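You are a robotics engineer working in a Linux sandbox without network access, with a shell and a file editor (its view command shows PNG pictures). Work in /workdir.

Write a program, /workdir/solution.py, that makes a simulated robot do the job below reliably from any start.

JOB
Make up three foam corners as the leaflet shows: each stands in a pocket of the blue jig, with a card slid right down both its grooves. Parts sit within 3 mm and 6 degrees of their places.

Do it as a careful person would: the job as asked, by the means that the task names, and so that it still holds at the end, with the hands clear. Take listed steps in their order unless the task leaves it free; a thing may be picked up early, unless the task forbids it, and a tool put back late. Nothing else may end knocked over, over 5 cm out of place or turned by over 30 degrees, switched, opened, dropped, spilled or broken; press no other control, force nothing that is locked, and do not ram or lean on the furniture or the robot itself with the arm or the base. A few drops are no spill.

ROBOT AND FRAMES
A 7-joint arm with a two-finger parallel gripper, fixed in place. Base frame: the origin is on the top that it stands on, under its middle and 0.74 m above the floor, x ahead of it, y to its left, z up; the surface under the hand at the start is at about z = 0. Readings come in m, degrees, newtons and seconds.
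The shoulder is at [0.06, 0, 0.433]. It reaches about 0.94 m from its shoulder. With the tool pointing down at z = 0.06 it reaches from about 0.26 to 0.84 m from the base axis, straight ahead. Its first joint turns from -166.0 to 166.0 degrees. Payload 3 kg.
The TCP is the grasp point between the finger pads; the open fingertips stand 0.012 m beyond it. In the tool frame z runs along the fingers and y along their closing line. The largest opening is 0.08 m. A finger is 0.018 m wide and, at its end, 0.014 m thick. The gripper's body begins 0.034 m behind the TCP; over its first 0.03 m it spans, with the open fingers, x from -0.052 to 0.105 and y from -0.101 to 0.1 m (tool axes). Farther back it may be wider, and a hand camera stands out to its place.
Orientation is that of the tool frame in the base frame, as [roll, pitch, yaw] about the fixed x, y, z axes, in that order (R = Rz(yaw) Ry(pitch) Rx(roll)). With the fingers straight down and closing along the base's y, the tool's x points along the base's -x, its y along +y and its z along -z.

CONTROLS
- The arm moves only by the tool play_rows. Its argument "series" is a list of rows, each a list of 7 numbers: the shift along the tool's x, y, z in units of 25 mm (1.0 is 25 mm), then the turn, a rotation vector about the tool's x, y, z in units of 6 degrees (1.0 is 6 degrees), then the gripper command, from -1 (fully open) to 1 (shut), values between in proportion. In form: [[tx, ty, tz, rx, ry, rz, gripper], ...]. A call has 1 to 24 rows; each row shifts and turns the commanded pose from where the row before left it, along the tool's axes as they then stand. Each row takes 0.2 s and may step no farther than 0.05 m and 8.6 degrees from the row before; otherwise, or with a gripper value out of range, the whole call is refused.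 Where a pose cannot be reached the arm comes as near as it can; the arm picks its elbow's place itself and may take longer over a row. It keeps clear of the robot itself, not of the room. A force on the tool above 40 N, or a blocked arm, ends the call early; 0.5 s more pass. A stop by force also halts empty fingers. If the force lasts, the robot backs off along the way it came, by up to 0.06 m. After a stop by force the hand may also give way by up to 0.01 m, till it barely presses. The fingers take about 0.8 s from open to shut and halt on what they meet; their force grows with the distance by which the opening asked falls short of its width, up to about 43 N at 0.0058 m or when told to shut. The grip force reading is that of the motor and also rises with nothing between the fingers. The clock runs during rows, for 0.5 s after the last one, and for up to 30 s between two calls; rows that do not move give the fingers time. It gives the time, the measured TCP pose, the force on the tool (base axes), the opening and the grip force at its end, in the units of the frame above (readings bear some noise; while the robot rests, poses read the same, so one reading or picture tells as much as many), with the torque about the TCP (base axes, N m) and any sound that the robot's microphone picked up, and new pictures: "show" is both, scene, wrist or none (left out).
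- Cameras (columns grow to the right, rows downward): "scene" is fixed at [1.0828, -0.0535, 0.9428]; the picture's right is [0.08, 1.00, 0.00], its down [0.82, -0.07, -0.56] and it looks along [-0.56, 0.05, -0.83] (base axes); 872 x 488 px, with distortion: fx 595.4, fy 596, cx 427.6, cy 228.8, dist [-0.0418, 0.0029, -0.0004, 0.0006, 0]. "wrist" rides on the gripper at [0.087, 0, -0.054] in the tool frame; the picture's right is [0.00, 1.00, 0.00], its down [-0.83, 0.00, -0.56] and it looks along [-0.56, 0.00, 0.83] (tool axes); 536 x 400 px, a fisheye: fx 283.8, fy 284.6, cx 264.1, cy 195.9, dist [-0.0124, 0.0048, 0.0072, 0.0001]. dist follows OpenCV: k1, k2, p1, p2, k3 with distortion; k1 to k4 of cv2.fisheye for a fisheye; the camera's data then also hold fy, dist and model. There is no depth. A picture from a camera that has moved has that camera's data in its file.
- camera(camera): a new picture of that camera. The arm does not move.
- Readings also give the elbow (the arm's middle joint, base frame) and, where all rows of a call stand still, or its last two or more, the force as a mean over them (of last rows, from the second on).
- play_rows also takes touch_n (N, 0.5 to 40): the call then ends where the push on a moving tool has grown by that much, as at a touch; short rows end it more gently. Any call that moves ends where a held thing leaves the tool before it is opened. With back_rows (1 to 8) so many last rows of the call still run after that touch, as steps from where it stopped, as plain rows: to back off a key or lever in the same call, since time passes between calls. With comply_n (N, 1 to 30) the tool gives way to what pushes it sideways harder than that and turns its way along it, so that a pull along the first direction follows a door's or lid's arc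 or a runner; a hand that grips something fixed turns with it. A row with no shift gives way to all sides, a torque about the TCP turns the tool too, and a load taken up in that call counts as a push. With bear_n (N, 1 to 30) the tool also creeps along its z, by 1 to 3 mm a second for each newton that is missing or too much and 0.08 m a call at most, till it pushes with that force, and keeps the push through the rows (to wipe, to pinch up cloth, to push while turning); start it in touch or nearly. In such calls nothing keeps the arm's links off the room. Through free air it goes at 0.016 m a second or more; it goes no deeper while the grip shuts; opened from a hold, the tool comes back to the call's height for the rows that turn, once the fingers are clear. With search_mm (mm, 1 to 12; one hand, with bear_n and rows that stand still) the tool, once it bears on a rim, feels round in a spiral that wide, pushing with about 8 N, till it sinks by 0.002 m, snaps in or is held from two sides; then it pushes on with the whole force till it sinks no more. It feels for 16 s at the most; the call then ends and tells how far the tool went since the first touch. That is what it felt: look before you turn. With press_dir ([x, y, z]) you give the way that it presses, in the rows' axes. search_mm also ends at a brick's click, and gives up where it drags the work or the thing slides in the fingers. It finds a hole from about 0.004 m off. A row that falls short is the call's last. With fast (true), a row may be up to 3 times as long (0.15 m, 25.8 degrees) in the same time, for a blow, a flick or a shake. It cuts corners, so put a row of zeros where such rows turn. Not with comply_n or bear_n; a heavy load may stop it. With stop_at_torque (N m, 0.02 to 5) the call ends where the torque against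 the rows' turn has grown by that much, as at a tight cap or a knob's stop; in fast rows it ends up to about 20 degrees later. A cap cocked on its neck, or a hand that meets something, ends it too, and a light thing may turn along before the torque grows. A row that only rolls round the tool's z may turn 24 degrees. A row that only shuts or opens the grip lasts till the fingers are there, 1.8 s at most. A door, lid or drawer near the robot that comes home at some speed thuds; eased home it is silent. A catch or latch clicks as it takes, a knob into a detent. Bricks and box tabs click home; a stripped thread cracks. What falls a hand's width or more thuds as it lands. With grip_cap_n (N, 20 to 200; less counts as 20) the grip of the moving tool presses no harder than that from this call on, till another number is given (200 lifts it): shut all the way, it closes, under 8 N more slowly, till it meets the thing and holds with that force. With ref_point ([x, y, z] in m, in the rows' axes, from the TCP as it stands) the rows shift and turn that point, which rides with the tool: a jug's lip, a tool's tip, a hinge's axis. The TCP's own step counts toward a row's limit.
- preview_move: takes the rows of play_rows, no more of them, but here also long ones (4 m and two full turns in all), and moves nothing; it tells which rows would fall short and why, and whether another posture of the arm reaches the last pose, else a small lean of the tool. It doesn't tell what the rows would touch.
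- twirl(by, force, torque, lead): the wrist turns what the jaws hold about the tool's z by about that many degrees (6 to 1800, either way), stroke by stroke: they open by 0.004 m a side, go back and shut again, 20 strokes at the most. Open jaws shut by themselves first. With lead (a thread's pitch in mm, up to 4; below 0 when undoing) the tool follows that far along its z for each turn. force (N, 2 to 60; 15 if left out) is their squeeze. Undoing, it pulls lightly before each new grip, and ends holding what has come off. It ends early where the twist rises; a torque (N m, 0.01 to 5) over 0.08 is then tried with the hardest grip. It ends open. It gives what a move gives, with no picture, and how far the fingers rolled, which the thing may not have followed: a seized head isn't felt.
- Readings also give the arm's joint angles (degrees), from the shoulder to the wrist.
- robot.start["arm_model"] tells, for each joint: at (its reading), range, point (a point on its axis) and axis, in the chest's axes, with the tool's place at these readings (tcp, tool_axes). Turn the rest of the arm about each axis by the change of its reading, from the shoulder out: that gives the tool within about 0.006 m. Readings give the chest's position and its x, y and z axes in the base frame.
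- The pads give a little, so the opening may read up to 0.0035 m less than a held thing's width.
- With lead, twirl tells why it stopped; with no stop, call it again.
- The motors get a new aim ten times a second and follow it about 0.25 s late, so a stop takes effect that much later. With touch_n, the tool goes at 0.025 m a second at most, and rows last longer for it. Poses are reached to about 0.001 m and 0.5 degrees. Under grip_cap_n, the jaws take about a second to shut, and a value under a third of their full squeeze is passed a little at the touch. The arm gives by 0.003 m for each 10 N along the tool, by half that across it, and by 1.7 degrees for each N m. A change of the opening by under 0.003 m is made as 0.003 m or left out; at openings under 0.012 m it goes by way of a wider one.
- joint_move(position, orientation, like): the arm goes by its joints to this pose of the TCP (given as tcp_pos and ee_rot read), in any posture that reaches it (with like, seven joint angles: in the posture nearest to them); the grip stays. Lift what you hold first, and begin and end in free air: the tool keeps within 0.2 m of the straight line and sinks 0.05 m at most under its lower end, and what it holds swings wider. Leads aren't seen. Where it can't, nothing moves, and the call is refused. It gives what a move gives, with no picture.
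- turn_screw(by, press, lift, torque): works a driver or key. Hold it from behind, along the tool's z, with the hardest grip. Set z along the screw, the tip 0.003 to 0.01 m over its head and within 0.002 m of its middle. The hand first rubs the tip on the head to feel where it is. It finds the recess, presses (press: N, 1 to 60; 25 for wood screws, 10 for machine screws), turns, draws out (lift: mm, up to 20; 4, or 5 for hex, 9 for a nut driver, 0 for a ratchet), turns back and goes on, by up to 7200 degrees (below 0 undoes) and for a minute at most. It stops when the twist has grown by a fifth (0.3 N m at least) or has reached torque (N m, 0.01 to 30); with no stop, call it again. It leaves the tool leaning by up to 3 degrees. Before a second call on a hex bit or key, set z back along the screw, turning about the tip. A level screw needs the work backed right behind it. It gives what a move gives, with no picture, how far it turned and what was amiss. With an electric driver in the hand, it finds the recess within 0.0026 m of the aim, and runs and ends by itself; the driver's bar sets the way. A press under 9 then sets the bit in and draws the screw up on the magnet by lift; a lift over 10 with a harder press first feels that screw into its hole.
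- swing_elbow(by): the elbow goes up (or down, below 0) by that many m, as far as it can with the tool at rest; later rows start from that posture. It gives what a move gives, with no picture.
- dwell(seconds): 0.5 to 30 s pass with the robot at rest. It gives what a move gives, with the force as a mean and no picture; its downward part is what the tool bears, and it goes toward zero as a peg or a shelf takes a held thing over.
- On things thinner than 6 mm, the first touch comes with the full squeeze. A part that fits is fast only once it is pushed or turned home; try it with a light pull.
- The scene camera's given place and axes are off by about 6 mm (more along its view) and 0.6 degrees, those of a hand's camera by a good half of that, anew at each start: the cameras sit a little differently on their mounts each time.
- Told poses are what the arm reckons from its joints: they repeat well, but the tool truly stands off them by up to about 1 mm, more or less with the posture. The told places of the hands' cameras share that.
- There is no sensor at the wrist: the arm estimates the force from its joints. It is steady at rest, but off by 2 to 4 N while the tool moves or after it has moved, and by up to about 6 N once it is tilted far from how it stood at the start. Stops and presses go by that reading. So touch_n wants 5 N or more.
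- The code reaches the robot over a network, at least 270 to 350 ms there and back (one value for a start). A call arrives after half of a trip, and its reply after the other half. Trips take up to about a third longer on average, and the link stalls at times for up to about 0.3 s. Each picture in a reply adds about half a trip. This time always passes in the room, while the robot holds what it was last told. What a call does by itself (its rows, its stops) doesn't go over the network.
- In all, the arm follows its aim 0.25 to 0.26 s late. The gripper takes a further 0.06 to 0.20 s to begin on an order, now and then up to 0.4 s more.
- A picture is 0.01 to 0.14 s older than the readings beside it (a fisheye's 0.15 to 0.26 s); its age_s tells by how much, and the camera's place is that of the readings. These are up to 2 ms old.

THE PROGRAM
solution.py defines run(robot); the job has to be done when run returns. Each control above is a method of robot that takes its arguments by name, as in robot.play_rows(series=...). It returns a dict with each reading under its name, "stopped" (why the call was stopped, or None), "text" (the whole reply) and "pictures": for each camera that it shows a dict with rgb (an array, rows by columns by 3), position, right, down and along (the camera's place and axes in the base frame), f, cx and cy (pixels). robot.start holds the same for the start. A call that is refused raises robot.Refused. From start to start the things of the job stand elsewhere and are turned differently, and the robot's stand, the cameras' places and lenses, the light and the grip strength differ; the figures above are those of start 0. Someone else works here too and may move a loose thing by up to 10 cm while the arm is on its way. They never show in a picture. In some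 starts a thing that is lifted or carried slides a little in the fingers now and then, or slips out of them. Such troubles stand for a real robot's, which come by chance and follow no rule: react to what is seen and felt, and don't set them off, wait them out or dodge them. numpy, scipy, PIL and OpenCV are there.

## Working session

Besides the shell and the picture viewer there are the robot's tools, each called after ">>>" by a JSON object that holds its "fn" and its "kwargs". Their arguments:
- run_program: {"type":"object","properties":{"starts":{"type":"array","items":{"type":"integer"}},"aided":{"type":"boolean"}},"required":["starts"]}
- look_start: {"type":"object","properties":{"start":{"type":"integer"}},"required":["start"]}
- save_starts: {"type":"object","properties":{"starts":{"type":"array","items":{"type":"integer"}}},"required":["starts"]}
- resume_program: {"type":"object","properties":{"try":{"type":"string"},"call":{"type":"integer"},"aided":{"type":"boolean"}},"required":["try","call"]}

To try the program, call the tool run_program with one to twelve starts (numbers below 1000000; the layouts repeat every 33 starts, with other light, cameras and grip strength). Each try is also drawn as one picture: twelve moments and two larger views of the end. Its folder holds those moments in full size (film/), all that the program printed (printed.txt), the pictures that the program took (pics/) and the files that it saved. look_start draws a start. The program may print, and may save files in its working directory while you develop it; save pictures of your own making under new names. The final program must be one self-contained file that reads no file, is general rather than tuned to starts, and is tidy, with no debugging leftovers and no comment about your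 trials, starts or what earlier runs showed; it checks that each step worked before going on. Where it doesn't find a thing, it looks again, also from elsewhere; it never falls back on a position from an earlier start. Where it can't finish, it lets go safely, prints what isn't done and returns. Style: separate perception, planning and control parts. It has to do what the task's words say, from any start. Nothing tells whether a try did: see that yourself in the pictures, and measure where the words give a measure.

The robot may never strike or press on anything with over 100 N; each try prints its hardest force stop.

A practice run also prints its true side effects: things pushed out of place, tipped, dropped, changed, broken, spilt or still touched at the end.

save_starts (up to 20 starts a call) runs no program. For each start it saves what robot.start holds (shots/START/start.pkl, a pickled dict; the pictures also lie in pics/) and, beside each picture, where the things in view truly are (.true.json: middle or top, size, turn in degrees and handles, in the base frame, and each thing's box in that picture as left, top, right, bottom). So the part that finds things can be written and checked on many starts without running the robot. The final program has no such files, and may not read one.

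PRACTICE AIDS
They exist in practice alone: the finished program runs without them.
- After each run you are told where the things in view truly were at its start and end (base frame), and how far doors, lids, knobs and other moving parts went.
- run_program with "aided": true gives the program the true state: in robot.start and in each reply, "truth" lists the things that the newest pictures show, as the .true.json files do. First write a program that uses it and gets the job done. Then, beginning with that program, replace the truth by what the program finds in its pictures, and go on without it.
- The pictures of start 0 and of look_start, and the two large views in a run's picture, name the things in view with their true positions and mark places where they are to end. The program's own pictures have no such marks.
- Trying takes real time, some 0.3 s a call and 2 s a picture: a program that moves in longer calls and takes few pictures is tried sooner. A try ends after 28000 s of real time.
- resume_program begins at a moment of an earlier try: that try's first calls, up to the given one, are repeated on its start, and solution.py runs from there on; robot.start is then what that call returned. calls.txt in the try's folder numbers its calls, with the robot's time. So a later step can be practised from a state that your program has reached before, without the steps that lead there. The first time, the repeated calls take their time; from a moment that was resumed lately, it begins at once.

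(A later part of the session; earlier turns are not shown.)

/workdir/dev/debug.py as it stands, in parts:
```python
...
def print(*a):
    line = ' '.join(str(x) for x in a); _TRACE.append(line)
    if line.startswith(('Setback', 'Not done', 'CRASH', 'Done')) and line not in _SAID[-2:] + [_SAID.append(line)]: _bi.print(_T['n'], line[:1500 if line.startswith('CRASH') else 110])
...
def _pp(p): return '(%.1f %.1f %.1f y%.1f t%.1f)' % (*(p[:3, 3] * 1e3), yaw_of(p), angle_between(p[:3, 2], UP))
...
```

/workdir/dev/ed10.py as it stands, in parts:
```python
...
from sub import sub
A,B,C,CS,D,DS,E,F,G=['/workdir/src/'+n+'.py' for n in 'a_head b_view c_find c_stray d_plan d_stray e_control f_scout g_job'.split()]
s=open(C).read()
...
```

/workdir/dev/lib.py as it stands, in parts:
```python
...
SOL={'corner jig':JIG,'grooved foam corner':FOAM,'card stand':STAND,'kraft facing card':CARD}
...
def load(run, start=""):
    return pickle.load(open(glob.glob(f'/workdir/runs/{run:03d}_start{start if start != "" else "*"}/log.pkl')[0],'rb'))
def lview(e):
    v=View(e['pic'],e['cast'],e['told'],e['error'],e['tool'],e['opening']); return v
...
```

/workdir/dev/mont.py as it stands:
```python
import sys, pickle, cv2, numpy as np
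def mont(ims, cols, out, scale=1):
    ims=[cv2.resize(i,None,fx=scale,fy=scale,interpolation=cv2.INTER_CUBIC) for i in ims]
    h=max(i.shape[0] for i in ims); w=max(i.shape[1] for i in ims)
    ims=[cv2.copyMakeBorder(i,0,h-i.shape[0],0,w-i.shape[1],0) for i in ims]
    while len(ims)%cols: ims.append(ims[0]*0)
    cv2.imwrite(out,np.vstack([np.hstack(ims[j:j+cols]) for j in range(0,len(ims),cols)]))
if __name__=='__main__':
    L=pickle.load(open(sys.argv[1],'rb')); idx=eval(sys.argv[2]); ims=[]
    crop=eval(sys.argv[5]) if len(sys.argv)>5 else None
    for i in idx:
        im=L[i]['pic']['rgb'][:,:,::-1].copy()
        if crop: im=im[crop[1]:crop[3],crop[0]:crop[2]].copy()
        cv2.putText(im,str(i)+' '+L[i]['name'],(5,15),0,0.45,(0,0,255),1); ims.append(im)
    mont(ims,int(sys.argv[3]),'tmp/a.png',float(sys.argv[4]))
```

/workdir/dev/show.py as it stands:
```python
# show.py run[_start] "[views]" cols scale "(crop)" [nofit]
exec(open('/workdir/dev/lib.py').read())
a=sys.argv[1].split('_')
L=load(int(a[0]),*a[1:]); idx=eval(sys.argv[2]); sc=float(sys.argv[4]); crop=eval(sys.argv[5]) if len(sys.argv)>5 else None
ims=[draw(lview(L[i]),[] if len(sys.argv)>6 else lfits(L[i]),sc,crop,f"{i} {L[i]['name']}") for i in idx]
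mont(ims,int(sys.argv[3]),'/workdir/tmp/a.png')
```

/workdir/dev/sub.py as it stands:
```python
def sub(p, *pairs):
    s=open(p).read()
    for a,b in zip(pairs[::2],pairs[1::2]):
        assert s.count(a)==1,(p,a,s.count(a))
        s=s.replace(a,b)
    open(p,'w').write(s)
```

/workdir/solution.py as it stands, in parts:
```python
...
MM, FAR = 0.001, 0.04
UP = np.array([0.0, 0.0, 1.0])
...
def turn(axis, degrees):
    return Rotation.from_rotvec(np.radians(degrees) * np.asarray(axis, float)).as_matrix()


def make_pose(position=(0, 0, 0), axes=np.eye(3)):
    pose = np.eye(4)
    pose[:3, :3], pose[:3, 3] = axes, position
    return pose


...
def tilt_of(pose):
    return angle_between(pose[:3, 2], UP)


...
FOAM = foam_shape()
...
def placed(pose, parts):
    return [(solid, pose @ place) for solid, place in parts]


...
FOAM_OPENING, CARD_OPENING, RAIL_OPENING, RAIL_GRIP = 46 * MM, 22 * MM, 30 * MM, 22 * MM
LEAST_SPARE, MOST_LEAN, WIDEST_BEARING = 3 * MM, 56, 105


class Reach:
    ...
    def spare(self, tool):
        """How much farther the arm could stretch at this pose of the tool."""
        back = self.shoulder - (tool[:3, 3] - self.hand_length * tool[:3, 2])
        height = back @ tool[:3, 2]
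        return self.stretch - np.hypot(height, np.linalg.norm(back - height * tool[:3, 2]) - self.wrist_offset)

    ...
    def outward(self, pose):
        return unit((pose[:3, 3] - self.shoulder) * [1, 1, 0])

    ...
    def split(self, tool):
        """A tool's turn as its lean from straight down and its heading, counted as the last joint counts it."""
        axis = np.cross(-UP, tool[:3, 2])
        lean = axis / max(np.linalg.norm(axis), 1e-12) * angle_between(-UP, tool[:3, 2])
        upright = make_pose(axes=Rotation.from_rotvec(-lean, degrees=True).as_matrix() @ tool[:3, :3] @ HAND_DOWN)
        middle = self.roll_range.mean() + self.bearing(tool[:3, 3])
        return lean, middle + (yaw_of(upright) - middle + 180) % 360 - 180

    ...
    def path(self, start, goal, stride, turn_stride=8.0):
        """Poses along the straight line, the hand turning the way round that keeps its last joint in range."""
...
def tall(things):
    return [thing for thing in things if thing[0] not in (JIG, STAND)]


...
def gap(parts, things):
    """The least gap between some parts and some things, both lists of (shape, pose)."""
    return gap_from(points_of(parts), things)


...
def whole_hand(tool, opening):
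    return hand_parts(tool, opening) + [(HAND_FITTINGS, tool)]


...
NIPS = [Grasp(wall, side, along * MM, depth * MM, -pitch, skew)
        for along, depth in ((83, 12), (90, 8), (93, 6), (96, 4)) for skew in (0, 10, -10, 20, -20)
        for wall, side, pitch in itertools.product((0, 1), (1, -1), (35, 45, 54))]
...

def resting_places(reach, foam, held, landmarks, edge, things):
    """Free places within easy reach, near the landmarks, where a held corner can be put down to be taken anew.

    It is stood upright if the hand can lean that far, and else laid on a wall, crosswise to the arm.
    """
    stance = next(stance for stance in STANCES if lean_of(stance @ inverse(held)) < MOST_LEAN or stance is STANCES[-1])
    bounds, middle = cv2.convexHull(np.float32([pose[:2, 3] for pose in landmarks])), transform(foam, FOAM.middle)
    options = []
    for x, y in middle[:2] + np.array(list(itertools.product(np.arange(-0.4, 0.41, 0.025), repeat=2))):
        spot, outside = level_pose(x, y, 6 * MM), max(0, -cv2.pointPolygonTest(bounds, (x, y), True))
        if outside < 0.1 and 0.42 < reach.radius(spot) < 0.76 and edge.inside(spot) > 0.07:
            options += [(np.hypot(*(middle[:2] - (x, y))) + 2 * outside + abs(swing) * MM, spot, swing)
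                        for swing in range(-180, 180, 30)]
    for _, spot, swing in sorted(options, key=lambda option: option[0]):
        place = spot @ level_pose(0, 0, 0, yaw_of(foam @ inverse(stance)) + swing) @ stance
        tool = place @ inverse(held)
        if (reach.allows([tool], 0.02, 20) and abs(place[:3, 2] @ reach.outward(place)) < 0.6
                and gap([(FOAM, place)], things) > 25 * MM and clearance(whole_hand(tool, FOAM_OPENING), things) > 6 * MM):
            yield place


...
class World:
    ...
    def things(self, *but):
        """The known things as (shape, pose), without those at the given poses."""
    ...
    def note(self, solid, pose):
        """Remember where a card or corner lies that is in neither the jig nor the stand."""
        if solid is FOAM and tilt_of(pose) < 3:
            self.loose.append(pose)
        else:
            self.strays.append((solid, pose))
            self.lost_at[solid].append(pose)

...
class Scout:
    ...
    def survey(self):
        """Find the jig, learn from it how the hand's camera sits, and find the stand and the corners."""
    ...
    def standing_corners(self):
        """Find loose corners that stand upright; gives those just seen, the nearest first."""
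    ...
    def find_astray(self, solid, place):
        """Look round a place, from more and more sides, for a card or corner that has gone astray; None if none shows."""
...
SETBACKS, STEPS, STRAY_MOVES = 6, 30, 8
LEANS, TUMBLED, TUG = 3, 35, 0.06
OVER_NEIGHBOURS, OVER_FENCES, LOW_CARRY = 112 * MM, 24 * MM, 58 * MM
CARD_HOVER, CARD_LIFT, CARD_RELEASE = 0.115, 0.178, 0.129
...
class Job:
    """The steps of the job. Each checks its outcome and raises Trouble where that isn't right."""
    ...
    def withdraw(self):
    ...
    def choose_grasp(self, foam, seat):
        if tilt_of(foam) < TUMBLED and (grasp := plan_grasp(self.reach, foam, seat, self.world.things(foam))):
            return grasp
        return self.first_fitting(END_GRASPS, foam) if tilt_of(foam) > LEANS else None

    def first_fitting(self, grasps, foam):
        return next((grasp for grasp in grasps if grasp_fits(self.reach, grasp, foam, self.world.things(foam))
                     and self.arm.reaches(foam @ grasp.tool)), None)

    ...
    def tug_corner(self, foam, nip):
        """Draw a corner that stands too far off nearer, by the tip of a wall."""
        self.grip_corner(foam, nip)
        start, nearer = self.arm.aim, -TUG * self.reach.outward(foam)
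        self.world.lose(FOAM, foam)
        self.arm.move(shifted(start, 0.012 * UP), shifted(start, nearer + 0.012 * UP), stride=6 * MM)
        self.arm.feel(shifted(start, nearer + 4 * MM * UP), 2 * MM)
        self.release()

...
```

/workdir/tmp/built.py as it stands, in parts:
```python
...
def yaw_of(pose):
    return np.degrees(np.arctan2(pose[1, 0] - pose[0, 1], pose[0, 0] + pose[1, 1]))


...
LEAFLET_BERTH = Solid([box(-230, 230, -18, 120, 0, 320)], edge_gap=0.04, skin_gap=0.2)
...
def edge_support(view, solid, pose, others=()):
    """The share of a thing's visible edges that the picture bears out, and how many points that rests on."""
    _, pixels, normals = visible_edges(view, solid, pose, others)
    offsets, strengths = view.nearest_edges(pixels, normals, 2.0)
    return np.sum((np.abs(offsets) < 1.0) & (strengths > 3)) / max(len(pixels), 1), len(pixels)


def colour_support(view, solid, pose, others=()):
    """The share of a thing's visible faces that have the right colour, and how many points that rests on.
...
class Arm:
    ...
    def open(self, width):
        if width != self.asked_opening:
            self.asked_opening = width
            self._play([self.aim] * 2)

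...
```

```bash
cd /workdir; grep -c "tug_corner" runs/040*/trace.txt; grep "grasp\|rest_corner<fetch.*n[0-9]* p" runs/040_start27/trace.txt | cut -c1-120; cat dev/exp7.py; cat dev/inject.py; ls dev
```

```text
runs/040_start19/trace.txt:0
runs/040_start21/trace.txt:0
runs/040_start23/trace.txt:0
runs/040_start27/trace.txt:0
   grasp (0, 0, 0, 'spare 99.8')
   grasp (1, 3, 0, 'spare 26.0')
   grasp (1, 40, 0, 'spare 7.5')
180 392s move<rest_corner<fetch_corner n1 p[774.  266.  148.1] r[-179.8, 42.1, 169.9] w19.6 F[-1.3, 0.4, -0.7] q[ 34  55
182 395s move<rest_corner<fetch_corner n1 p[773.9 265.2 116.5] r[179.7, 42.0, 169.4] w19.6 F[-0.5, 0.2, -0.7] q[ 35  60 
184 400s feel<rest_corner<fetch_corner n14 p[773.9 266.3  96.9] r[179.7, 42.0, 169.4] w19.6 F[-1.9, -0.2, 0.8] q[ 35  62
185 401s feel<rest_corner<fetch_corner n1 p[773.9 265.9  99.8] r[179.7, 42.0, 169.5] w19.6 F[-1.0, -0.1, -0.4] q[ 35  62
186 403s feel<rest_corner<fetch_corner n6 p[773.5 265.8  97. ] r[179.7, 42.0, 169.4] w19.6 F[-1.2, 0.3, 0.5] q[ 35  62 -
   grasp (0, 0, 0, 'spare 15.0')

# ---- set a corner down tumbled, then let the job go on
import zlib as _zl
_MODES = 'DB'
def _tumble(job, mode, rng):
    arm, world, reach = job.arm, job.world, job.reach
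    job.pick_corner(world.seat(len(world.seated)))
    wall = 0 if abs((inverse(job.in_hand)[:3, 3] - APEX_FOOT) @ WALL_WAYS[0]) > 0.03 else 1
    axis, angle, final = (np.cross(APEX, UP), 72, 90) if mode == 'D' else (np.cross(WALL_WAYS[wall], UP), 58, 90)
    pts = np.array([p[:2, 3] for p in [world.jig, *world.vacated[:1], *world.loose]])
    for _ in range(3000):
        w = rng.dirichlet(np.ones(len(pts)) * 0.7); x, y = w @ pts + rng.normal(0, 0.05, 2); yaw = rng.uniform(-180, 180)
        f = level_pose(x, y, 0.06, yaw) @ make_pose(axes=turn(axis, angle)) @ make_pose(-FOAM.middle)
        tool = job.tool_for(f)
        low = min(lowest(FOAM, f), points_of(whole_hand(tool, 0.06))[:, 2].min())
        f, tool = (shifted(p, (0.011 - low) * UP) for p in (f, tool))
        if (reach.allows([tool], 0.03, 30) and reach.radius(tool) > 0.42 and gap([(FOAM, f)], world.things()) > 0.02
                and gap(whole_hand(tool, 0.07), world.things()) > 0.01 and gap(whole_hand(backed_off(tool, 0.06), 0.07), world.things()) > 0.01
                and inside_edge(world.edge, f) > 0.09 and arm.reaches(tool)): break
    else: raise Trouble('no place for the experiment')
    arm.travel(at_height(tool, 0.2), 0.27); arm.move(tool, stride=0.02)
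    arm.open(0.066); job.held = None; arm.move(backed_off(arm.aim, 0.06), stride=0.015)
    world.lost_at[FOAM].append(f); job.withdraw()
def _run(robot):
    job = Job(robot); world = job.world
    rng = np.random.default_rng(_zl.crc32(robot.start['pictures']['scene']['rgb'].tobytes()))
    job.scout.survey()
    for pocket, mode in enumerate(_MODES):
        try: _tumble(job, mode, rng)
        except Trouble as t: print('Done setup failed', t); job.withdraw()
        def step():
            if pocket in world.seated: return False
            job.fetch_corner(pocket); return True
        print('Done', mode, job.insist(step))
for _name in ('tip_corner', 'lift_corner', 'rest_corner', 'press_and_drag'):
    def _w(name=_name, old=getattr(Job, _name)):
        def new(s, *a):
            print('Done ' + name, *((a[1].width, round(a[1].cost), round(lean_of(a[0] @ a[1].tool))) if name == 'lift_corner' else ())); return old(s, *a)
        setattr(Job, name, new)
    _w()


# ---- fault injection: let go of what is carried
import zlib as _zl
_INJ = dict(kind='card', which=(1, 3, 5), rows=(1, 34))
class _Faulty:
    def __init__(s, r):
        s.r = r; s.start = r.start; s.Refused = r.Refused; s.count = 0; s.left = None
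        s.rng = np.random.default_rng(_zl.crc32(r.start['pictures']['scene']['rgb'].tobytes()))
    def __getattr__(s, name): return getattr(s.r, name)
    def arm_(s):
        s.count += 1
        if s.count in _INJ['which']: s.left = int(s.rng.integers(*_INJ['rows']))
    def play_rows(s, series, **kw):
        if s.left is not None and series[0][6] < 0.99: s.left = None
        if s.left is None or 'show' in kw or 'touch_n' in kw: return s.r.play_rows(series=series, **kw)
        if s.left >= len(series): s.left -= len(series); return s.r.play_rows(series=series, **kw)
        k = s.left; s.left = None
        g = 0.75 if _INJ['kind'] == 'card' else -0.4
        rows = [list(r) for r in series[:k]] + [list(r[:6]) + [g] for r in series[k:k + 3]]
        rows = rows[:21] + [[0] * 6 + [g]] * 3
        s.r.play_rows(series=rows, **kw)
        rep = dict(s.r.play_rows(series=[[0] * 6 + [1.0]] * 2)); rep['stopped'] = 'the held thing left the tool (injected)'
        return rep
_F = [None]
_slide = Job.slide_stand
def _slide2(s, offset):
    _slide(s, offset)
    if s.held is CARD and _INJ['kind'] == 'card' and not _F[0].retrying: _F[0].arm_()
    _F[0].retrying = False
Job.slide_stand = _slide2
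_rs = Job.restock
def _restock(s):
    n = len(s.world.stocked); _rs(s); _F[0].retrying = len(s.world.stocked) > n
    print('Done restock', _F[0].retrying)
Job.restock = _restock
_gc = Job.grip_corner
def _gc2(s, *a):
    out = _gc(s, *a)
    if _INJ['kind'] == 'foam': _F[0].arm_()
    return out
Job.grip_corner = _gc2
_run2 = run
def run(robot):
    _F[0] = _Faulty(robot); _F[0].retrying = False; _run2(_F[0])
base.py
build.sh
colours.py
debug.py
ed10.py
exp1.py
exp2.py
exp3.py
exp4.py
exp5.py
exp6.py
exp7.py
exp8.py
exp9.py
fitgeo.py
geo.py
inject.py
lib.py
mont.py
reach.py
show.py
slides.py
strips.py
sub.py
t1.py
t2.py
t3.py
t4.py
t5.py
t6.py
tcard.py
tcard2.py
tedge.py
telbow.py
tfind.py
theld.py
theld2.py
tkraft.py
tkraft2.py
tleaf.py
tleaf2.py
tlow.py
tnip.py
topen.py
tpale.py
tpale2.py
tplan.py
tproud.py
tr.sh
tstray.py
ttip.py
ttumble.py
twhite.py
wb.py
```

```bash
cd /workdir; cat > dev/exp10.py <<'EOF'

# ---- try the nips on each corner
def _run(robot):
    job = Job(robot); world = job.world
    job.scout.survey()
    per = len(NIPS) // 4
    for k, (a, b) in enumerate(((3 * per, 4 * per), (3 * per + 36, 4 * per), (2 * per + 12, 3 * per))):
        try:
            foams = job.scout.standing_corners()
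            for foam in foams[::-1]:
                nip = job.first_fitting(NIPS[a:b], foam)
                if nip: break
            else: print('Done no nip'); continue
            print('Done nip', k, nip.skew, _pp(foam), 'spare %.0f' % (job.reach.spare(foam @ nip.tool) * 1e3))
            job.tug_corner(foam, nip)
            f = job.scout.find_astray(FOAM, foam)
            print('Done after', f is not None and _pp(f))
        except Trouble as t: print('Setback', t); job.withdraw()
    job.withdraw()
EOF
cat src/*.py dev/debug.py dev/exp10.py > solution.py
```

```text
(no output)
```

>>> {"fn": "run_program", "kwargs": {"starts": [27,24], "aided": true}}

```text
start 27: the program ran to its end; ended at 212 s after 80 calls; force stops 0; side effects: none; picture: runs/041_start27/film.png
truly, at the start (base frame, m): corner jig middle [0.407, 0.32, 0.015], turned -155.0 degrees; grooved foam corner middle [0.879, 0.229, 0.055], turned -100.0 degrees; kraft facing card middle [0.167, 0.344, 0.047], turned 180.0 degrees; kraft facing card middle [0.167, 0.285, 0.047], turned 180.0 degrees; grooved foam corner middle [0.674, 0.251, 0.056], turned -88.0 degrees; kraft facing card middle [0.167, 0.234, 0.047], turned 180.0 degrees; kraft facing card middle [0.083, 0.34, 0.047], turned 180.0 degrees; grooved foam corner middle [0.738, 0.375, 0.056], turned 93.0 degrees; kraft facing card middle [0.083, 0.285, 0.047], turned 180.0 degrees; kraft facing card middle [0.083, 0.23, 0.047], turned 180.0 degrees; corner board middle [0.738, 0.311, 0.003], turned 180.0 degrees; corner leaflet middle [0.402, -0.048, 0.133], turned -177.0 degrees
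truly, at the end (base frame, m): corner jig middle [0.407, 0.32, 0.015], turned -155.0 degrees; grooved foam corner middle [0.736, 0.213, 0.056], turned -109.0 degrees; kraft facing card middle [0.167, 0.344, 0.047], turned 180.0 degrees; kraft facing card middle [0.167, 0.285, 0.047], turned 180.0 degrees; grooved foam corner middle [0.633, 0.254, 0.056], turned -104.0 degrees; kraft facing card middle [0.167, 0.234, 0.047], turned 180.0 degrees; kraft facing card middle [0.083, 0.34, 0.047], turned 180.0 degrees; grooved foam corner middle [0.738, 0.375, 0.056], turned 93.0 degrees; kraft facing card middle [0.083, 0.285, 0.047], turned 180.0 degrees; kraft facing card middle [0.083, 0.23, 0.047], turned 180.0 degrees; corner board middle [0.738, 0.311, 0.003], turned 180.0 degrees
21 Done nip 0 0 (876.2 231.4 5.6 y-100.0 t4.8) spare 40
39 Done stray corner v3/11 0.85 t0 err [0.3 0.5 0.5] -0.1 []
39 Done after (817.4 213.4 6.5 y-99.1 t0.0)
42 Done nip 1 20 (819.8 214.4 5.8 y-98.7 t0.6) spare 62
60 Done stray corner v3/16 0.85 t0 err [-0.1  0.3  0.3] -0 []
60 Done after (779.9 214.3 6.3 y-92.3 t0.0)
63 Done nip 2 10 (780.0 215.1 6.6 y-91.7 t0.7) spare 64
80 Done stray corner v3/21 0.84 t0 err [0.3 0.1 0.1] 0.4 []
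80 Done after (736.2 213.1 6.1 y-108.6 t0.1)

start 24: the program ran to its end; ended at 170 s after 66 calls; force stops 0; side effects: none; picture: runs/041_start24/film.png
truly, at the start (base frame, m): corner jig middle [0.404, 0.305, 0.015], turned 10.0 degrees; grooved foam corner middle [0.9, 0.252, 0.054], turned 137.0 degrees; kraft facing card middle [0.167, 0.394, 0.047], turned 180.0 degrees; kraft facing card middle [0.167, 0.335, 0.047], turned 180.0 degrees; grooved foam corner middle [0.665, 0.275, 0.056], turned -89.0 degrees; kraft facing card middle [0.167, 0.284, 0.047], turned 180.0 degrees; kraft facing card middle [0.083, 0.39, 0.047], turned 180.0 degrees; grooved foam corner middle [0.745, 0.463, 0.056], turned -131.0 degrees; kraft facing card middle [0.083, 0.335, 0.047], turned 180.0 degrees; kraft facing card middle [0.083, 0.28, 0.047], turned 180.0 degrees; corner leaflet middle [0.443, 0.037, 0.133], turned -172.0 degrees; card stand middle [0.125, 0.337, 0.012], turned 180.0 degrees
truly, at the end (base frame, m): corner jig middle [0.404, 0.305, 0.015], turned 10.0 degrees; grooved foam corner middle [0.838, 0.242, 0.056], turned 138.0 degrees; kraft facing card middle [0.167, 0.394, 0.047], turned 180.0 degrees; kraft facing card middle [0.167, 0.335, 0.047], turned 180.0 degrees; grooved foam corner middle [0.605, 0.218, 0.056], turned -111.0 degrees; kraft facing card middle [0.167, 0.284, 0.047], turned 180.0 degrees; kraft facing card middle [0.083, 0.39, 0.047], turned 180.0 degrees; grooved foam corner middle [0.745, 0.463, 0.056], turned -131.0 degrees; kraft facing card middle [0.083, 0.335, 0.047], turned 180.0 degrees; kraft facing card middle [0.083, 0.28, 0.047], turned 180.0 degrees; corner board middle [0.73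, 0.334, 0.003], turned 179.0 degrees
19 Done nip 0 0 (896.5 253.0 3.0 y136.7 t4.6) spare 6
37 Done stray corner v3/11 0.89 t0 err [ 0.2 -0.7  0.1] 0. [([745, 463, 56], 5)]
37 Done after (838.2 241.3 6.1 y138.0 t0.0)
40 Done nip 1 20 (664.5 274.8 4.9 y-89.4 t0.2) spare 204
56 Done stray corner v3/16 0.88 t0 err [-0.4 -0.7  0.5] 0. [([745, 463, 56], 5)]
56 Done after (604.5 217.1 6.5 y-110.7 t0.4)
61 Done nip 2 10 (745.6 460.2 4.8 y-131.2 t3.0) spare 83
63 Setback the corner isn't where it was
```

```bash
cd /workdir; grep -B6 "^Setback the corner" runs/041_start24/trace.txt | cut -c1-200; python3 dev/show.py 41_24 "[17,18]" 2 1.3 None
```

```text
Done nip 2 10 (745.6 460.2 4.8 y-131.2 t3.0) spare 83
62 164s move<travel<grip_corner n11 p[712.8 394.5 143. ] r[-165.7, 31.9, -123.1] w45.9 F[1.0, 0.6, 1.4] q[ 31  54   0  95   1  -4 -22]  
63 166s picture<wrist<new n1 p[712.1 394.6 143.3] r[-165.8, 31.8, -123.1] w45.9 F[1.2, 1.5, 1.7] q[ 31  54   0  95   1  -4 -22]  
   VIEW 19 wrist
   locate grooved foam corner (745.7 459.7 4.8 y-131.1 t3.5) merit 0.00 moved [0.3 0.4 0. ] [ 0.6 -0.1  0.1]  err [ 0.2 -0.2 -1.3] -0.1
   locate grooved foam corner (745.6 459.5 4.8 y-131.1 t3.6) merit 0.00 moved [0.5 0.4 0. ] [ 0.7 -0.1  0.1]  err [ 0.2 -0.4 -1.2] -0.1
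Setback the corner isn't where it was
```

View /workdir/tmp/a.png

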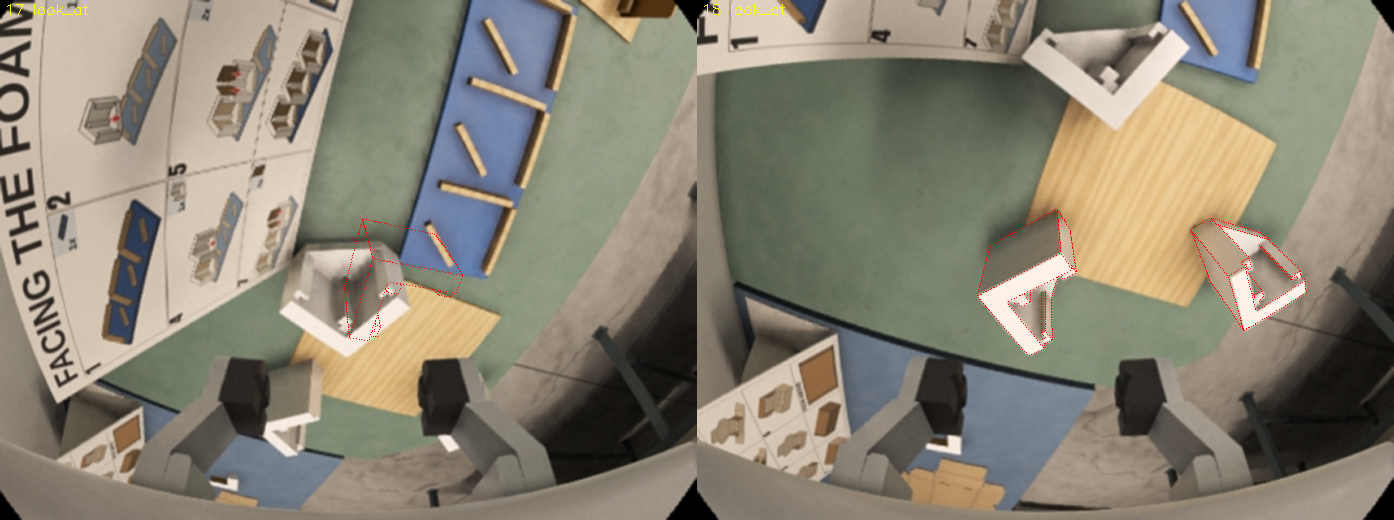

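```bash
cd /workdir; python3 dev/show.py 41_24 "[19]" 1 1.3 None; cat > tmp/t.py <<'EOF'
exec(open('/workdir/dev/lib.py').read())
e=load(41,24)[19]; v=lview(e); p=e['fits'][0]['pose']
print(edge_support(v,FOAM,p),colour_support(v,FOAM,p),v.eye)
EOF
python3 tmp/t.py
```

```text
(np.float64(0.7166212534059946), 367) (np.float64(1.0), 54) [0.64 0.32 0.14]
```

View /workdir/tmp/a.png

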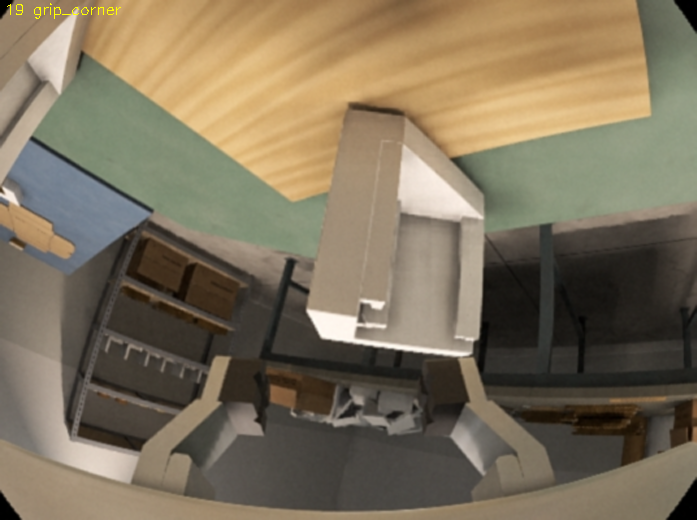

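```bash
cd /workdir; cat > tmp/t.py <<'EOF'
exec(open('/workdir/dev/lib.py').read())
e=load(41,24)[19]; v=lview(e); p=e['fits'][0]['pose']
for n,q in e['fits'][0]['others']:
    s=SOL.get(n,LEAFLET_BERTH); print(n,q[:3,3],round(yaw_of(q)),edge_support(v,FOAM,p,[(s,q)]))
EOF
python3 tmp/t.py; grep -n "find groo\|stray corner" runs/041_start24/trace.txt | cut -c1-150
```

```text
corner jig [ 0.4  0.3 -0. ] 10 (np.float64(0.7166212534059946), 367)
card stand [0.12 0.34 0.  ] 0 (np.float64(0.7166212534059946), 367)
grooved foam corner [0.84 0.24 0.  ] 138 (np.float64(0.7166212534059946), 367)
grooved foam corner [0.6  0.22 0.01] -111 (np.float64(0.7166212534059946), 367)
grooved foam corner [0.75 0.46 0.01] -131 (np.float64(0.7051282051282052), 156)
None [ 0.44  0.14 -0.  ] -171 (np.float64(0.7166212534059946), 367)
kraft facing card [0.08 0.28 0.01] 0 (np.float64(0.7166212534059946), 367)
kraft facing card [0.08 0.34 0.01] 0 (np.float64(0.7166212534059946), 367)
kraft facing card [0.08 0.39 0.01] 0 (np.float64(0.7166212534059946), 367)
kraft facing card [0.17 0.28 0.01] 0 (np.float64(0.7166212534059946), 367)
kraft facing card [0.17 0.34 0.01] 0 (np.float64(0.7166212534059946), 367)
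kraft facing card [0.17 0.39 0.01] 0 (np.float64(0.7166212534059946), 367)
39:   find grooved foam corner (751.3 465.7 0.8 y-131.0 t5.2) merit 0.93  err [ 6.7  7.2 -5.4] -0.0 1.8s
40:   find grooved foam corner (905.0 263.7 -1.9 y137.5 t4.7) merit 0.91  err [ 8.   8.9 -6. ] 0.5 1.8s
41:   find grooved foam corner (674.6 282.9 1.1 y-88.8 t0.4) merit 0.91  err [ 9.8  8.2 -4.9] 0.2 1.8s
53:   find grooved foam corner (744.7 456.7 4.8 y-131.6 t5.1) merit 0.95  err [-0.6 -1.9 -1.3] -0.6 0.9s
54:   find grooved foam corner (896.5 253.0 3.0 y136.7 t4.6) merit 0.89  err [-0.8 -1.9 -1.2] -0.3 0.9s
55:   find grooved foam corner (665.5 274.0 4.1 y-89.6 t0.2) merit 0.89  err [ 0.4 -0.9 -1.9] -0.6 0.9s
81:Done stray corner v3/11 0.89 t0 err [ 0.2 -0.7  0.1] 0. [([745, 463, 56], 5)]
86:   find grooved foam corner (664.5 274.8 4.9 y-89.4 t0.2) merit 0.91  err [ 0.4 -1.  -1.1] -0.4 1.2s
87:   find grooved foam corner (694.6 420.1 4.7 y120.5 t1.9) merit 0.31  err [-50.4 -44.6  -1.3] 71.5 1.2s
111:Done stray corner v3/16 0.88 t0 err [-0.4 -0.7  0.5] 0. [([745, 463, 56], 5)]
116:   find grooved foam corner (589.4 269.3 4.7 y98.9 t4.7) merit 0.45  err [-19.5  52.3  -1.5] 29.9 1.1s
120:   find grooved foam corner (839.6 241.2 5.0 y138.1 t0.3) merit 0.88  err [ 1.4 -0.9 -1. ] 0.1 1.0s
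121:   find grooved foam corner (745.6 460.2 4.8 y-131.2 t3.0) merit 0.79  err [ 0.5 -0.2 -1.3] -0.2 1.0s
```

```bash
cd /workdir; cat > dev/ed11.py <<'EOF'
import sys, re; sys.path.insert(0,'/workdir/dev')
from sub import sub
A,B,C,CS,D,DS,E,F,G=['/workdir/src/'+n+'.py' for n in 'a_head b_view c_find c_stray d_plan d_stray e_control f_scout g_job'.split()]
sub(F,'if solid is FOAM and tilt_of(pose) < 3:','if solid is FOAM and tilt_of(pose) < STANDING:')
sub(D,'''def resting_places(''','''def plan_tug(reach, foam, nip, things):
    """The shift that draws a corner nearer to the robot and leaves it and the hand the most room."""
    def room(shift):
        parts = [(FOAM, foam), *whole_hand(foam @ nip.tool, FOAM_OPENING)]
        return min(gap(placed(make_pose(shift), parts), tall(things)), 0.01)

    return max((-length * turn(UP, yaw) @ reach.outward(foam)
                for length in (0.06, 0.04) for yaw in (0, 25, -25, 45, -45)), key=room)


def resting_places(''','LEAST_SPARE, MOST_LEAN, WIDEST_BEARING = 3 * MM, 56, 105\n','LEAST_SPARE, MOST_LEAN, WIDEST_BEARING = 3 * MM, 56, 105\nLEVEL, STANDING, TUMBLED = 3, 8, 35\n')
sub(G,'LEANS, TUMBLED, TUG = 3, 35, 0.06\n','','tilt_of(foam) > LEANS','tilt_of(foam) > LEVEL',
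'start, nearer = self.arm.aim, -TUG * self.reach.outward(foam)','start, nearer = self.arm.aim, plan_tug(self.reach, foam, nip, self.world.things(foam))')
EOF
python3 dev/ed11.py; sed -i 's/inside_edge(world.edge, f)/world.edge.inside(f)/' dev/exp7.py; cat src/*.py dev/debug.py dev/exp7.py > solution.py
```

```text
(no output)
```

>>> {"fn": "run_program", "kwargs": {"starts": [1,18,22,9], "aided": true}}

```text
start 1: the program ran to its end; ended at 419 s after 157 calls; force stops 0; side effects: none; picture: runs/042_start1/film.png
truly, at the start (base frame, m): corner jig middle [0.388, 0.298, 0.015], turned -55.0 degrees; grooved foam corner middle [0.742, 0.226, 0.056], turned -177.0 degrees; kraft facing card middle [0.117, 0.344, 0.047], turned 180.0 degrees; kraft facing card middle [0.117, 0.285, 0.047], turned 180.0 degrees; grooved foam corner middle [0.616, 0.23, 0.056], turned -89.0 degrees; kraft facing card middle [0.117, 0.234, 0.047], turned 180.0 degrees; kraft facing card middle [0.033, 0.34, 0.047], turned 180.0 degrees; grooved foam corner middle [0.701, 0.424, 0.055], turned 18.0 degrees; kraft facing card middle [0.033, 0.285, 0.047], turned 180.0 degrees; kraft facing card middle [0.033, 0.23, 0.047], turned 180.0 degrees; card stand middle [0.075, 0.287, 0.012], turned 180.0 degrees
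truly, at the end (base frame, m): corner jig middle [0.388, 0.298, 0.015], turned -55.0 degrees; grooved foam corner middle [0.388, 0.293, 0.064], turned -55.0 degrees; kraft facing card middle [0.117, 0.344, 0.047], turned 180.0 degrees; kraft facing card middle [0.117, 0.285, 0.047], turned 180.0 degrees; grooved foam corner middle [0.323, 0.386, 0.064], turned -54.0 degrees; kraft facing card middle [0.117, 0.234, 0.047], turned 180.0 degrees; kraft facing card middle [0.033, 0.34, 0.047], turned 180.0 degrees; grooved foam corner middle [0.701, 0.424, 0.055], turned 18.0 degrees; kraft facing card middle [0.033, 0.285, 0.047], turned 180.0 degrees; kraft facing card middle [0.033, 0.23, 0.047], turned 180.0 degrees; corner board middle [0.68, 0.289, 0.003], turned 179.0 degrees; corner leaflet middle [0.389, -0.03, 0.133], turned 173.0 degrees; card stand middle [0.075, 0.287, 0.012], turned 180.0 degrees
17 Done lift_corner 0.02 0 0
40 Done stray corner v3/12 0.27 t86 err [-15.1  -2.8  23.6] [([537, 445, 24], 95), ([701, 424, 55], 5)]
44 Done stray corner v4/13 0.23 t100 err [-11.2   0.3  28.8] [([537, 445, 24], 95), ([701, 424, 55], 5)]
48 Done stray corner v5/14 0.88 t94 err [ 0.7 -0.2  0. ] -4 [([537, 445, 24], 95), ([701, 424, 55], 5)]
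49 Done tip_corner
63 Done stray corner v3/17 0.88 t5 err [ 1.3  0.  -0.1] -0 [([550, 351, 56], 5), ([701, 424, 55], 5)]
63 Done lift_corner 0.02 0 5
81 Done D True
83 Done lift_corner 0.02 0 1
104 Done stray corner v3/28 0.83 t90 err [ 0.9 -0.2  0.3] 0. [([648, 206, 51], 90), ([701, 424, 55], 5)]
105 Done lift_corner 0.029500000000000002 59 45
115 Done rest_corner
128 Done lift_corner 0.02 0 1
130 Setback: the corner isn't where it was.
138 Done stray corner v3/37 0.86 t0 err [ 1.  -0.1  0.1] 0. [([701, 424, 55], 5)]
138 Done lift_corner 0.02 0 0
157 Done B True

start 18: the program ran to its end; ended at 431 s after 132 calls; force stops 1, the hardest at 40 N; side effects: none; picture: runs/042_start18/film.png
truly, at the start (base frame, m): corner jig middle [0.494, -0.123, 0.015], turned -96.0 degrees; grooved foam corner middle [0.721, -0.422, 0.056], turned 137.0 degrees; kraft facing card middle [0.326, 0.09, 0.047], turned 135.0 degrees; kraft facing card middle [0.285, 0.049, 0.047], turned 135.0 degrees; grooved foam corner middle [0.636, -0.328, 0.056], turned -135.0 degrees; kraft facing card middle [0.248, 0.012, 0.047], turned 135.0 degrees; kraft facing card middle [0.264, 0.147, 0.047], turned 135.0 degrees; grooved foam corner middle [0.77, -0.29, 0.056], turned 46.0 degrees; kraft facing card middle [0.225, 0.108, 0.047], turned 135.0 degrees; kraft facing card middle [0.186, 0.069, 0.047], turned 135.0 degrees; card stand middle [0.256, 0.079, 0.012], turned 135.0 degrees
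truly, at the end (base frame, m): corner jig middle [0.494, -0.123, 0.015], turned -96.0 degrees; grooved foam corner middle [0.721, -0.422, 0.056], turned 137.0 degrees; kraft facing card middle [0.326, 0.09, 0.047], turned 135.0 degrees; kraft facing card middle [0.285, 0.049, 0.047], turned 135.0 degrees; grooved foam corner middle [0.49, -0.126, 0.064], turned -96.0 degrees; kraft facing card middle [0.248, 0.012, 0.047], turned 135.0 degrees; kraft facing card middle [0.264, 0.147, 0.047], turned 135.0 degrees; grooved foam corner middle [0.502, -0.013, 0.064], turned -97.0 degrees; kraft facing card middle [0.225, 0.108, 0.047], turned 135.0 degrees; kraft facing card middle [0.186, 0.069, 0.047], turned 135.0 degrees; corner board middle [0.723, -0.333, 0.003], turned 133.0 degrees; corner leaflet middle [0.239, -0.345, 0.133], turned 147.0 degrees; card stand middle [0.256, 0.079, 0.012], turned 135.0 degrees
18 Done lift_corner 0.02 0 0
42 Done stray corner v3/12 0.30 t91 err [42.3 74.9 -2.8] 35 [([678, -121, 21], 90)]
46 Done stray corner v4/13 0.29 t91 err [90.7 43.8 23.8] -6 [([678, -121, 21], 90)]
49 Done stray corner v5/14 0.33 t93 err [33.3 47.2  1.8] -4 [([678, -121, 21], 90)]
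51 Done stray corner v6/15 0.30 t176 err [68.2 12.9 32.9] -8 [([678, -121, 21], 90)]
53 Done lift_corner 0.02 0 1
73 Done D True
80 Done stray corner v3/24 0.31 t89 err [-15.    2.4  30.8] [([678, -121, 21], 90)]
84 Done stray corner v4/25 0.29 t75 err [51.4 82.8 12.7] 78 [([678, -121, 21], 90)]
87 Done stray corner v5/26 0.29 t86 err [-2.  21.  25.5] 88 [([678, -121, 21], 90)]
89 Done stray corner v6/27 0.86 t90 err [-0.2  0.3 -0.1] -4 [([678, -121, 21], 90)]
90 Done tip_corner
100 Done setup failed stopped in row 5: the force on the tool passed its limit at 40 N (the readings are from afte
112 Done stray corner v3/30 0.88 t5 err [ 0.5 -0.2  0. ] -0 [([615, -193, 54], 5)]
112 Done lift_corner 0.02 0 5
132 Done B True

start 22: the program ran to its end; ended at 243 s after 108 calls; force stops 0; side effects: none; picture: runs/042_start22/film.png
truly, at the start (base frame, m): corner jig middle [0.433, 0.37, 0.015], turned 77.0 degrees; grooved foam corner middle [0.846, 0.331, 0.056], turned -170.0 degrees; kraft facing card middle [0.217, 0.394, 0.047], turned 180.0 degrees; kraft facing card middle [0.217, 0.335, 0.047], turned 180.0 degrees; grooved foam corner middle [0.72, 0.32, 0.056], turned -82.0 degrees; kraft facing card middle [0.217, 0.284, 0.047], turned 180.0 degrees; kraft facing card middle [0.133, 0.39, 0.047], turned 180.0 degrees; grooved foam corner middle [0.77, 0.45, 0.056], turned 99.0 degrees; kraft facing card middle [0.133, 0.335, 0.047], turned 180.0 degrees; kraft facing card middle [0.133, 0.28, 0.047], turned 180.0 degrees; corner leaflet middle [0.539, 0.038, 0.133], turned -177.0 degrees; corner board middle [0.777, 0.386, 0.003], turned -174.0 degrees; card stand middle [0.175, 0.337, 0.012], turned 180.0 degrees
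truly, at the end (base frame, m): corner jig middle [0.433, 0.37, 0.015], turned 77.0 degrees; grooved foam corner middle [0.846, 0.331, 0.056], turned -170.0 degrees; kraft facing card middle [0.217, 0.394, 0.047], turned 180.0 degrees; kraft facing card middle [0.217, 0.335, 0.047], turned 180.0 degrees; grooved foam corner middle [0.412, 0.263, 0.064], turned 77.0 degrees; kraft facing card middle [0.217, 0.284, 0.047], turned 180.0 degrees; kraft facing card middle [0.133, 0.39, 0.047], turned 180.0 degrees; grooved foam corner middle [0.437, 0.372, 0.064], turned 77.0 degrees; kraft facing card middle [0.133, 0.335, 0.047], turned 180.0 degrees; kraft facing card middle [0.133, 0.28, 0.047], turned 180.0 degrees; card stand middle [0.175, 0.337, 0.012], turned 180.0 degrees; corner leaflet middle [0.539, 0.038, 0.133], turned -177.0 degrees; corner board middle [0.777, 0.386, 0.003], turned -174.0 degrees
20 Done lift_corner 0.02 0 0
28 Done setup failed no place for the experiment
40 Done D True
43 Done lift_corner 0.02 26 11
67 Done stray corner v3/18 0.89 t90 err [-1.   0.2  0.4] -0 [([680, 330, 51], 90)]
68 Done lift_corner 0.029500000000000002 59 45
77 Done rest_corner
90 Done lift_corner 0.02 0 0
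108 Done B True

start 9: the program ran to its end; ended at 536 s after 176 calls; force stops 1, the hardest at 40 N; side effects: fc corner3 on the floor; picture: runs/042_start9/film.png
truly, at the start (base frame, m): corner jig middle [0.387, 0.333, 0.015], turned 92.0 degrees; grooved foam corner middle [0.784, 0.264, 0.056], turned 168.0 degrees; kraft facing card middle [0.167, 0.394, 0.047], turned 180.0 degrees; kraft facing card middle [0.167, 0.335, 0.047], turned 180.0 degrees; grooved foam corner middle [0.663, 0.301, 0.056], turned -104.0 degrees; kraft facing card middle [0.167, 0.284, 0.047], turned 180.0 degrees; kraft facing card middle [0.083, 0.39, 0.047], turned 180.0 degrees; grooved foam corner middle [0.8, 0.471, 0.054], turned -18.0 degrees; kraft facing card middle [0.083, 0.335, 0.047], turned 180.0 degrees; kraft facing card middle [0.083, 0.28, 0.047], turned 180.0 degrees; card stand middle [0.125, 0.337, 0.012], turned 180.0 degrees; corner leaflet middle [0.397, 0.002, 0.133], turned 175.0 degrees; corner board middle [0.741, 0.341, 0.003], turned 164.0 degrees
truly, at the end (base frame, m): corner jig middle [0.387, 0.333, 0.015], turned 92.0 degrees; grooved foam corner middle [0.393, 0.223, 0.064], turned 91.0 degrees; kraft facing card middle [0.167, 0.394, 0.047], turned 180.0 degrees; kraft facing card middle [0.167, 0.335, 0.047], turned 180.0 degrees; grooved foam corner middle [0.39, 0.336, 0.064], turned 91.0 degrees; kraft facing card middle [0.167, 0.284, 0.047], turned 180.0 degrees; kraft facing card middle [0.083, 0.39, 0.047], turned 180.0 degrees; kraft facing card middle [0.083, 0.335, 0.047], turned 180.0 degrees; kraft facing card middle [0.083, 0.28, 0.047], turned 180.0 degrees; card stand middle [0.125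, 0.337, 0.012], turned 180.0 degrees; corner board middle [0.631, 0.408, 0.003], turned -157.0 degrees; corner leaflet middle [0.397, 0.002, 0.133], turned 175.0 degrees
20 Done lift_corner 0.02 0 0
43 Done stray corner v3/12 0.89 t90 err [-0.5 -0.   0.1] -4 [([595, 283, 24], 90), ([800, 471, 54], 6)]
44 Done tip_corner
58 Done stray corner v3/15 0.40 t89 err [ -8.2 -17.5  19.6] [([657, 226, 25], 92), ([800, 471, 54], 6)]
61 Done stray corner v4/16 0.30 t89 err [ 8.3 11.  21.5] -7 [([657, 226, 25], 92), ([800, 471, 54], 6)]
65 Done stray corner v5/17 0.96 t92 err [-0.3 -0.3  0.4] -4 [([657, 226, 25], 92), ([800, 471, 54], 6)]
65 Done press_and_drag
81 Done stray corner v3/20 0.90 t90 err [-0.1 -0.  -0.4] -4 [([620, 252, 24], 90), ([831, 568, -695], 90)]
82 Done tip_corner
85 Setback: stopped in row 1: the force on the tool passed its limit at 40 N (the readings are from after the sto
94 Done stray corner v3/23 0.91 t0 err [-0.9  0.3  0. ] 0. [([620, 252, 24], 90), ([831, 568, -695], 90)]
94 Done lift_corner 0.02 3 0
114 Done D True
122 Done stray corner v3/31 0.78 t90 err [-0.2 -0.1  0.2] -4 [([620, 252, 24], 90), ([831, 568, -695], 90)]
123 Done tip_corner
146 Done stray corner v3/34 0.48 t84 err [179.7 376.8 -39.1] [([831, 568, -695], 90)]
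149 Done stray corner v4/35 0.45 t86 err [150.8 375.7 -26.1] [([831, 568, -695], 90)]
152 Done stray corner v5/36 0.27 t91 err [ 47.3 477.   -9.6] [([831, 568, -695], 90)]
154 Done stray corner v6/37 0.31 t92 err [150.6 412.1 -16.1] [([831, 568, -695], 90)]
158 Done lift_corner 0.02 3 1
176 Done B True
```

```bash
cd /workdir; cat dev/ttumble.py; python3 dev/show.py 42_18 "[10,11,12,13,14,15]" 3 1.0 None
```

```text
exec(open('/workdir/dev/lib.py').read())
import time
print(len(FOAM_FRAME))
cases=[(31,18,[10,11,12]),(31,19,[10,11,12]),(31,20,[16,17,18]),(31,21,[9,10,11]),(31,21,[29,30,31]),(31,21,[36,37,38]),(31,22,[10,11,12]),(31,23,[10,11,12]),(29,15,[39,40,41])]
ims=[]
for run,st,idx in cases:
    L=load(run,st); vs=[lview(L[i]) for i in idx]; T=L[idx[-1]+1 if run==31 else idx[0]]['truth']
    at=vs[0].eye+vs[0].pose[:3,2]*(0.05-vs[0].eye[2])/vs[0].pose[2,2]
    fs=[t for t in T if 'foam' in t['name']]; x=min(fs,key=lambda t:np.linalg.norm(t['centre']-at) if run==31 else -t['tilt'])
    things=[(SOL[t['name']],tpose(t)) for t in T if t['name'] in SOL and t is not x]
    t0=time.time(); pose,m=find_stray(vs,FOAM,around(make_pose(at if run==31 else x['centre']),0.2),things)
    print(run,st,'tilt',x['tilt'],'merit %.2f'%m,pose is not None and ((transform(pose,FOAM.middle)-x['centre'])*1e3,round(angle_between(pose[:3,2],UP))),'%.1fs'%(time.time()-t0))
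    ims.append(draw(vs[-1],[(FOAM,pose)] if pose is not None else [],0.7,label=f'{run}_{st}'))
mont(ims,5,'tmp/a.png')
```

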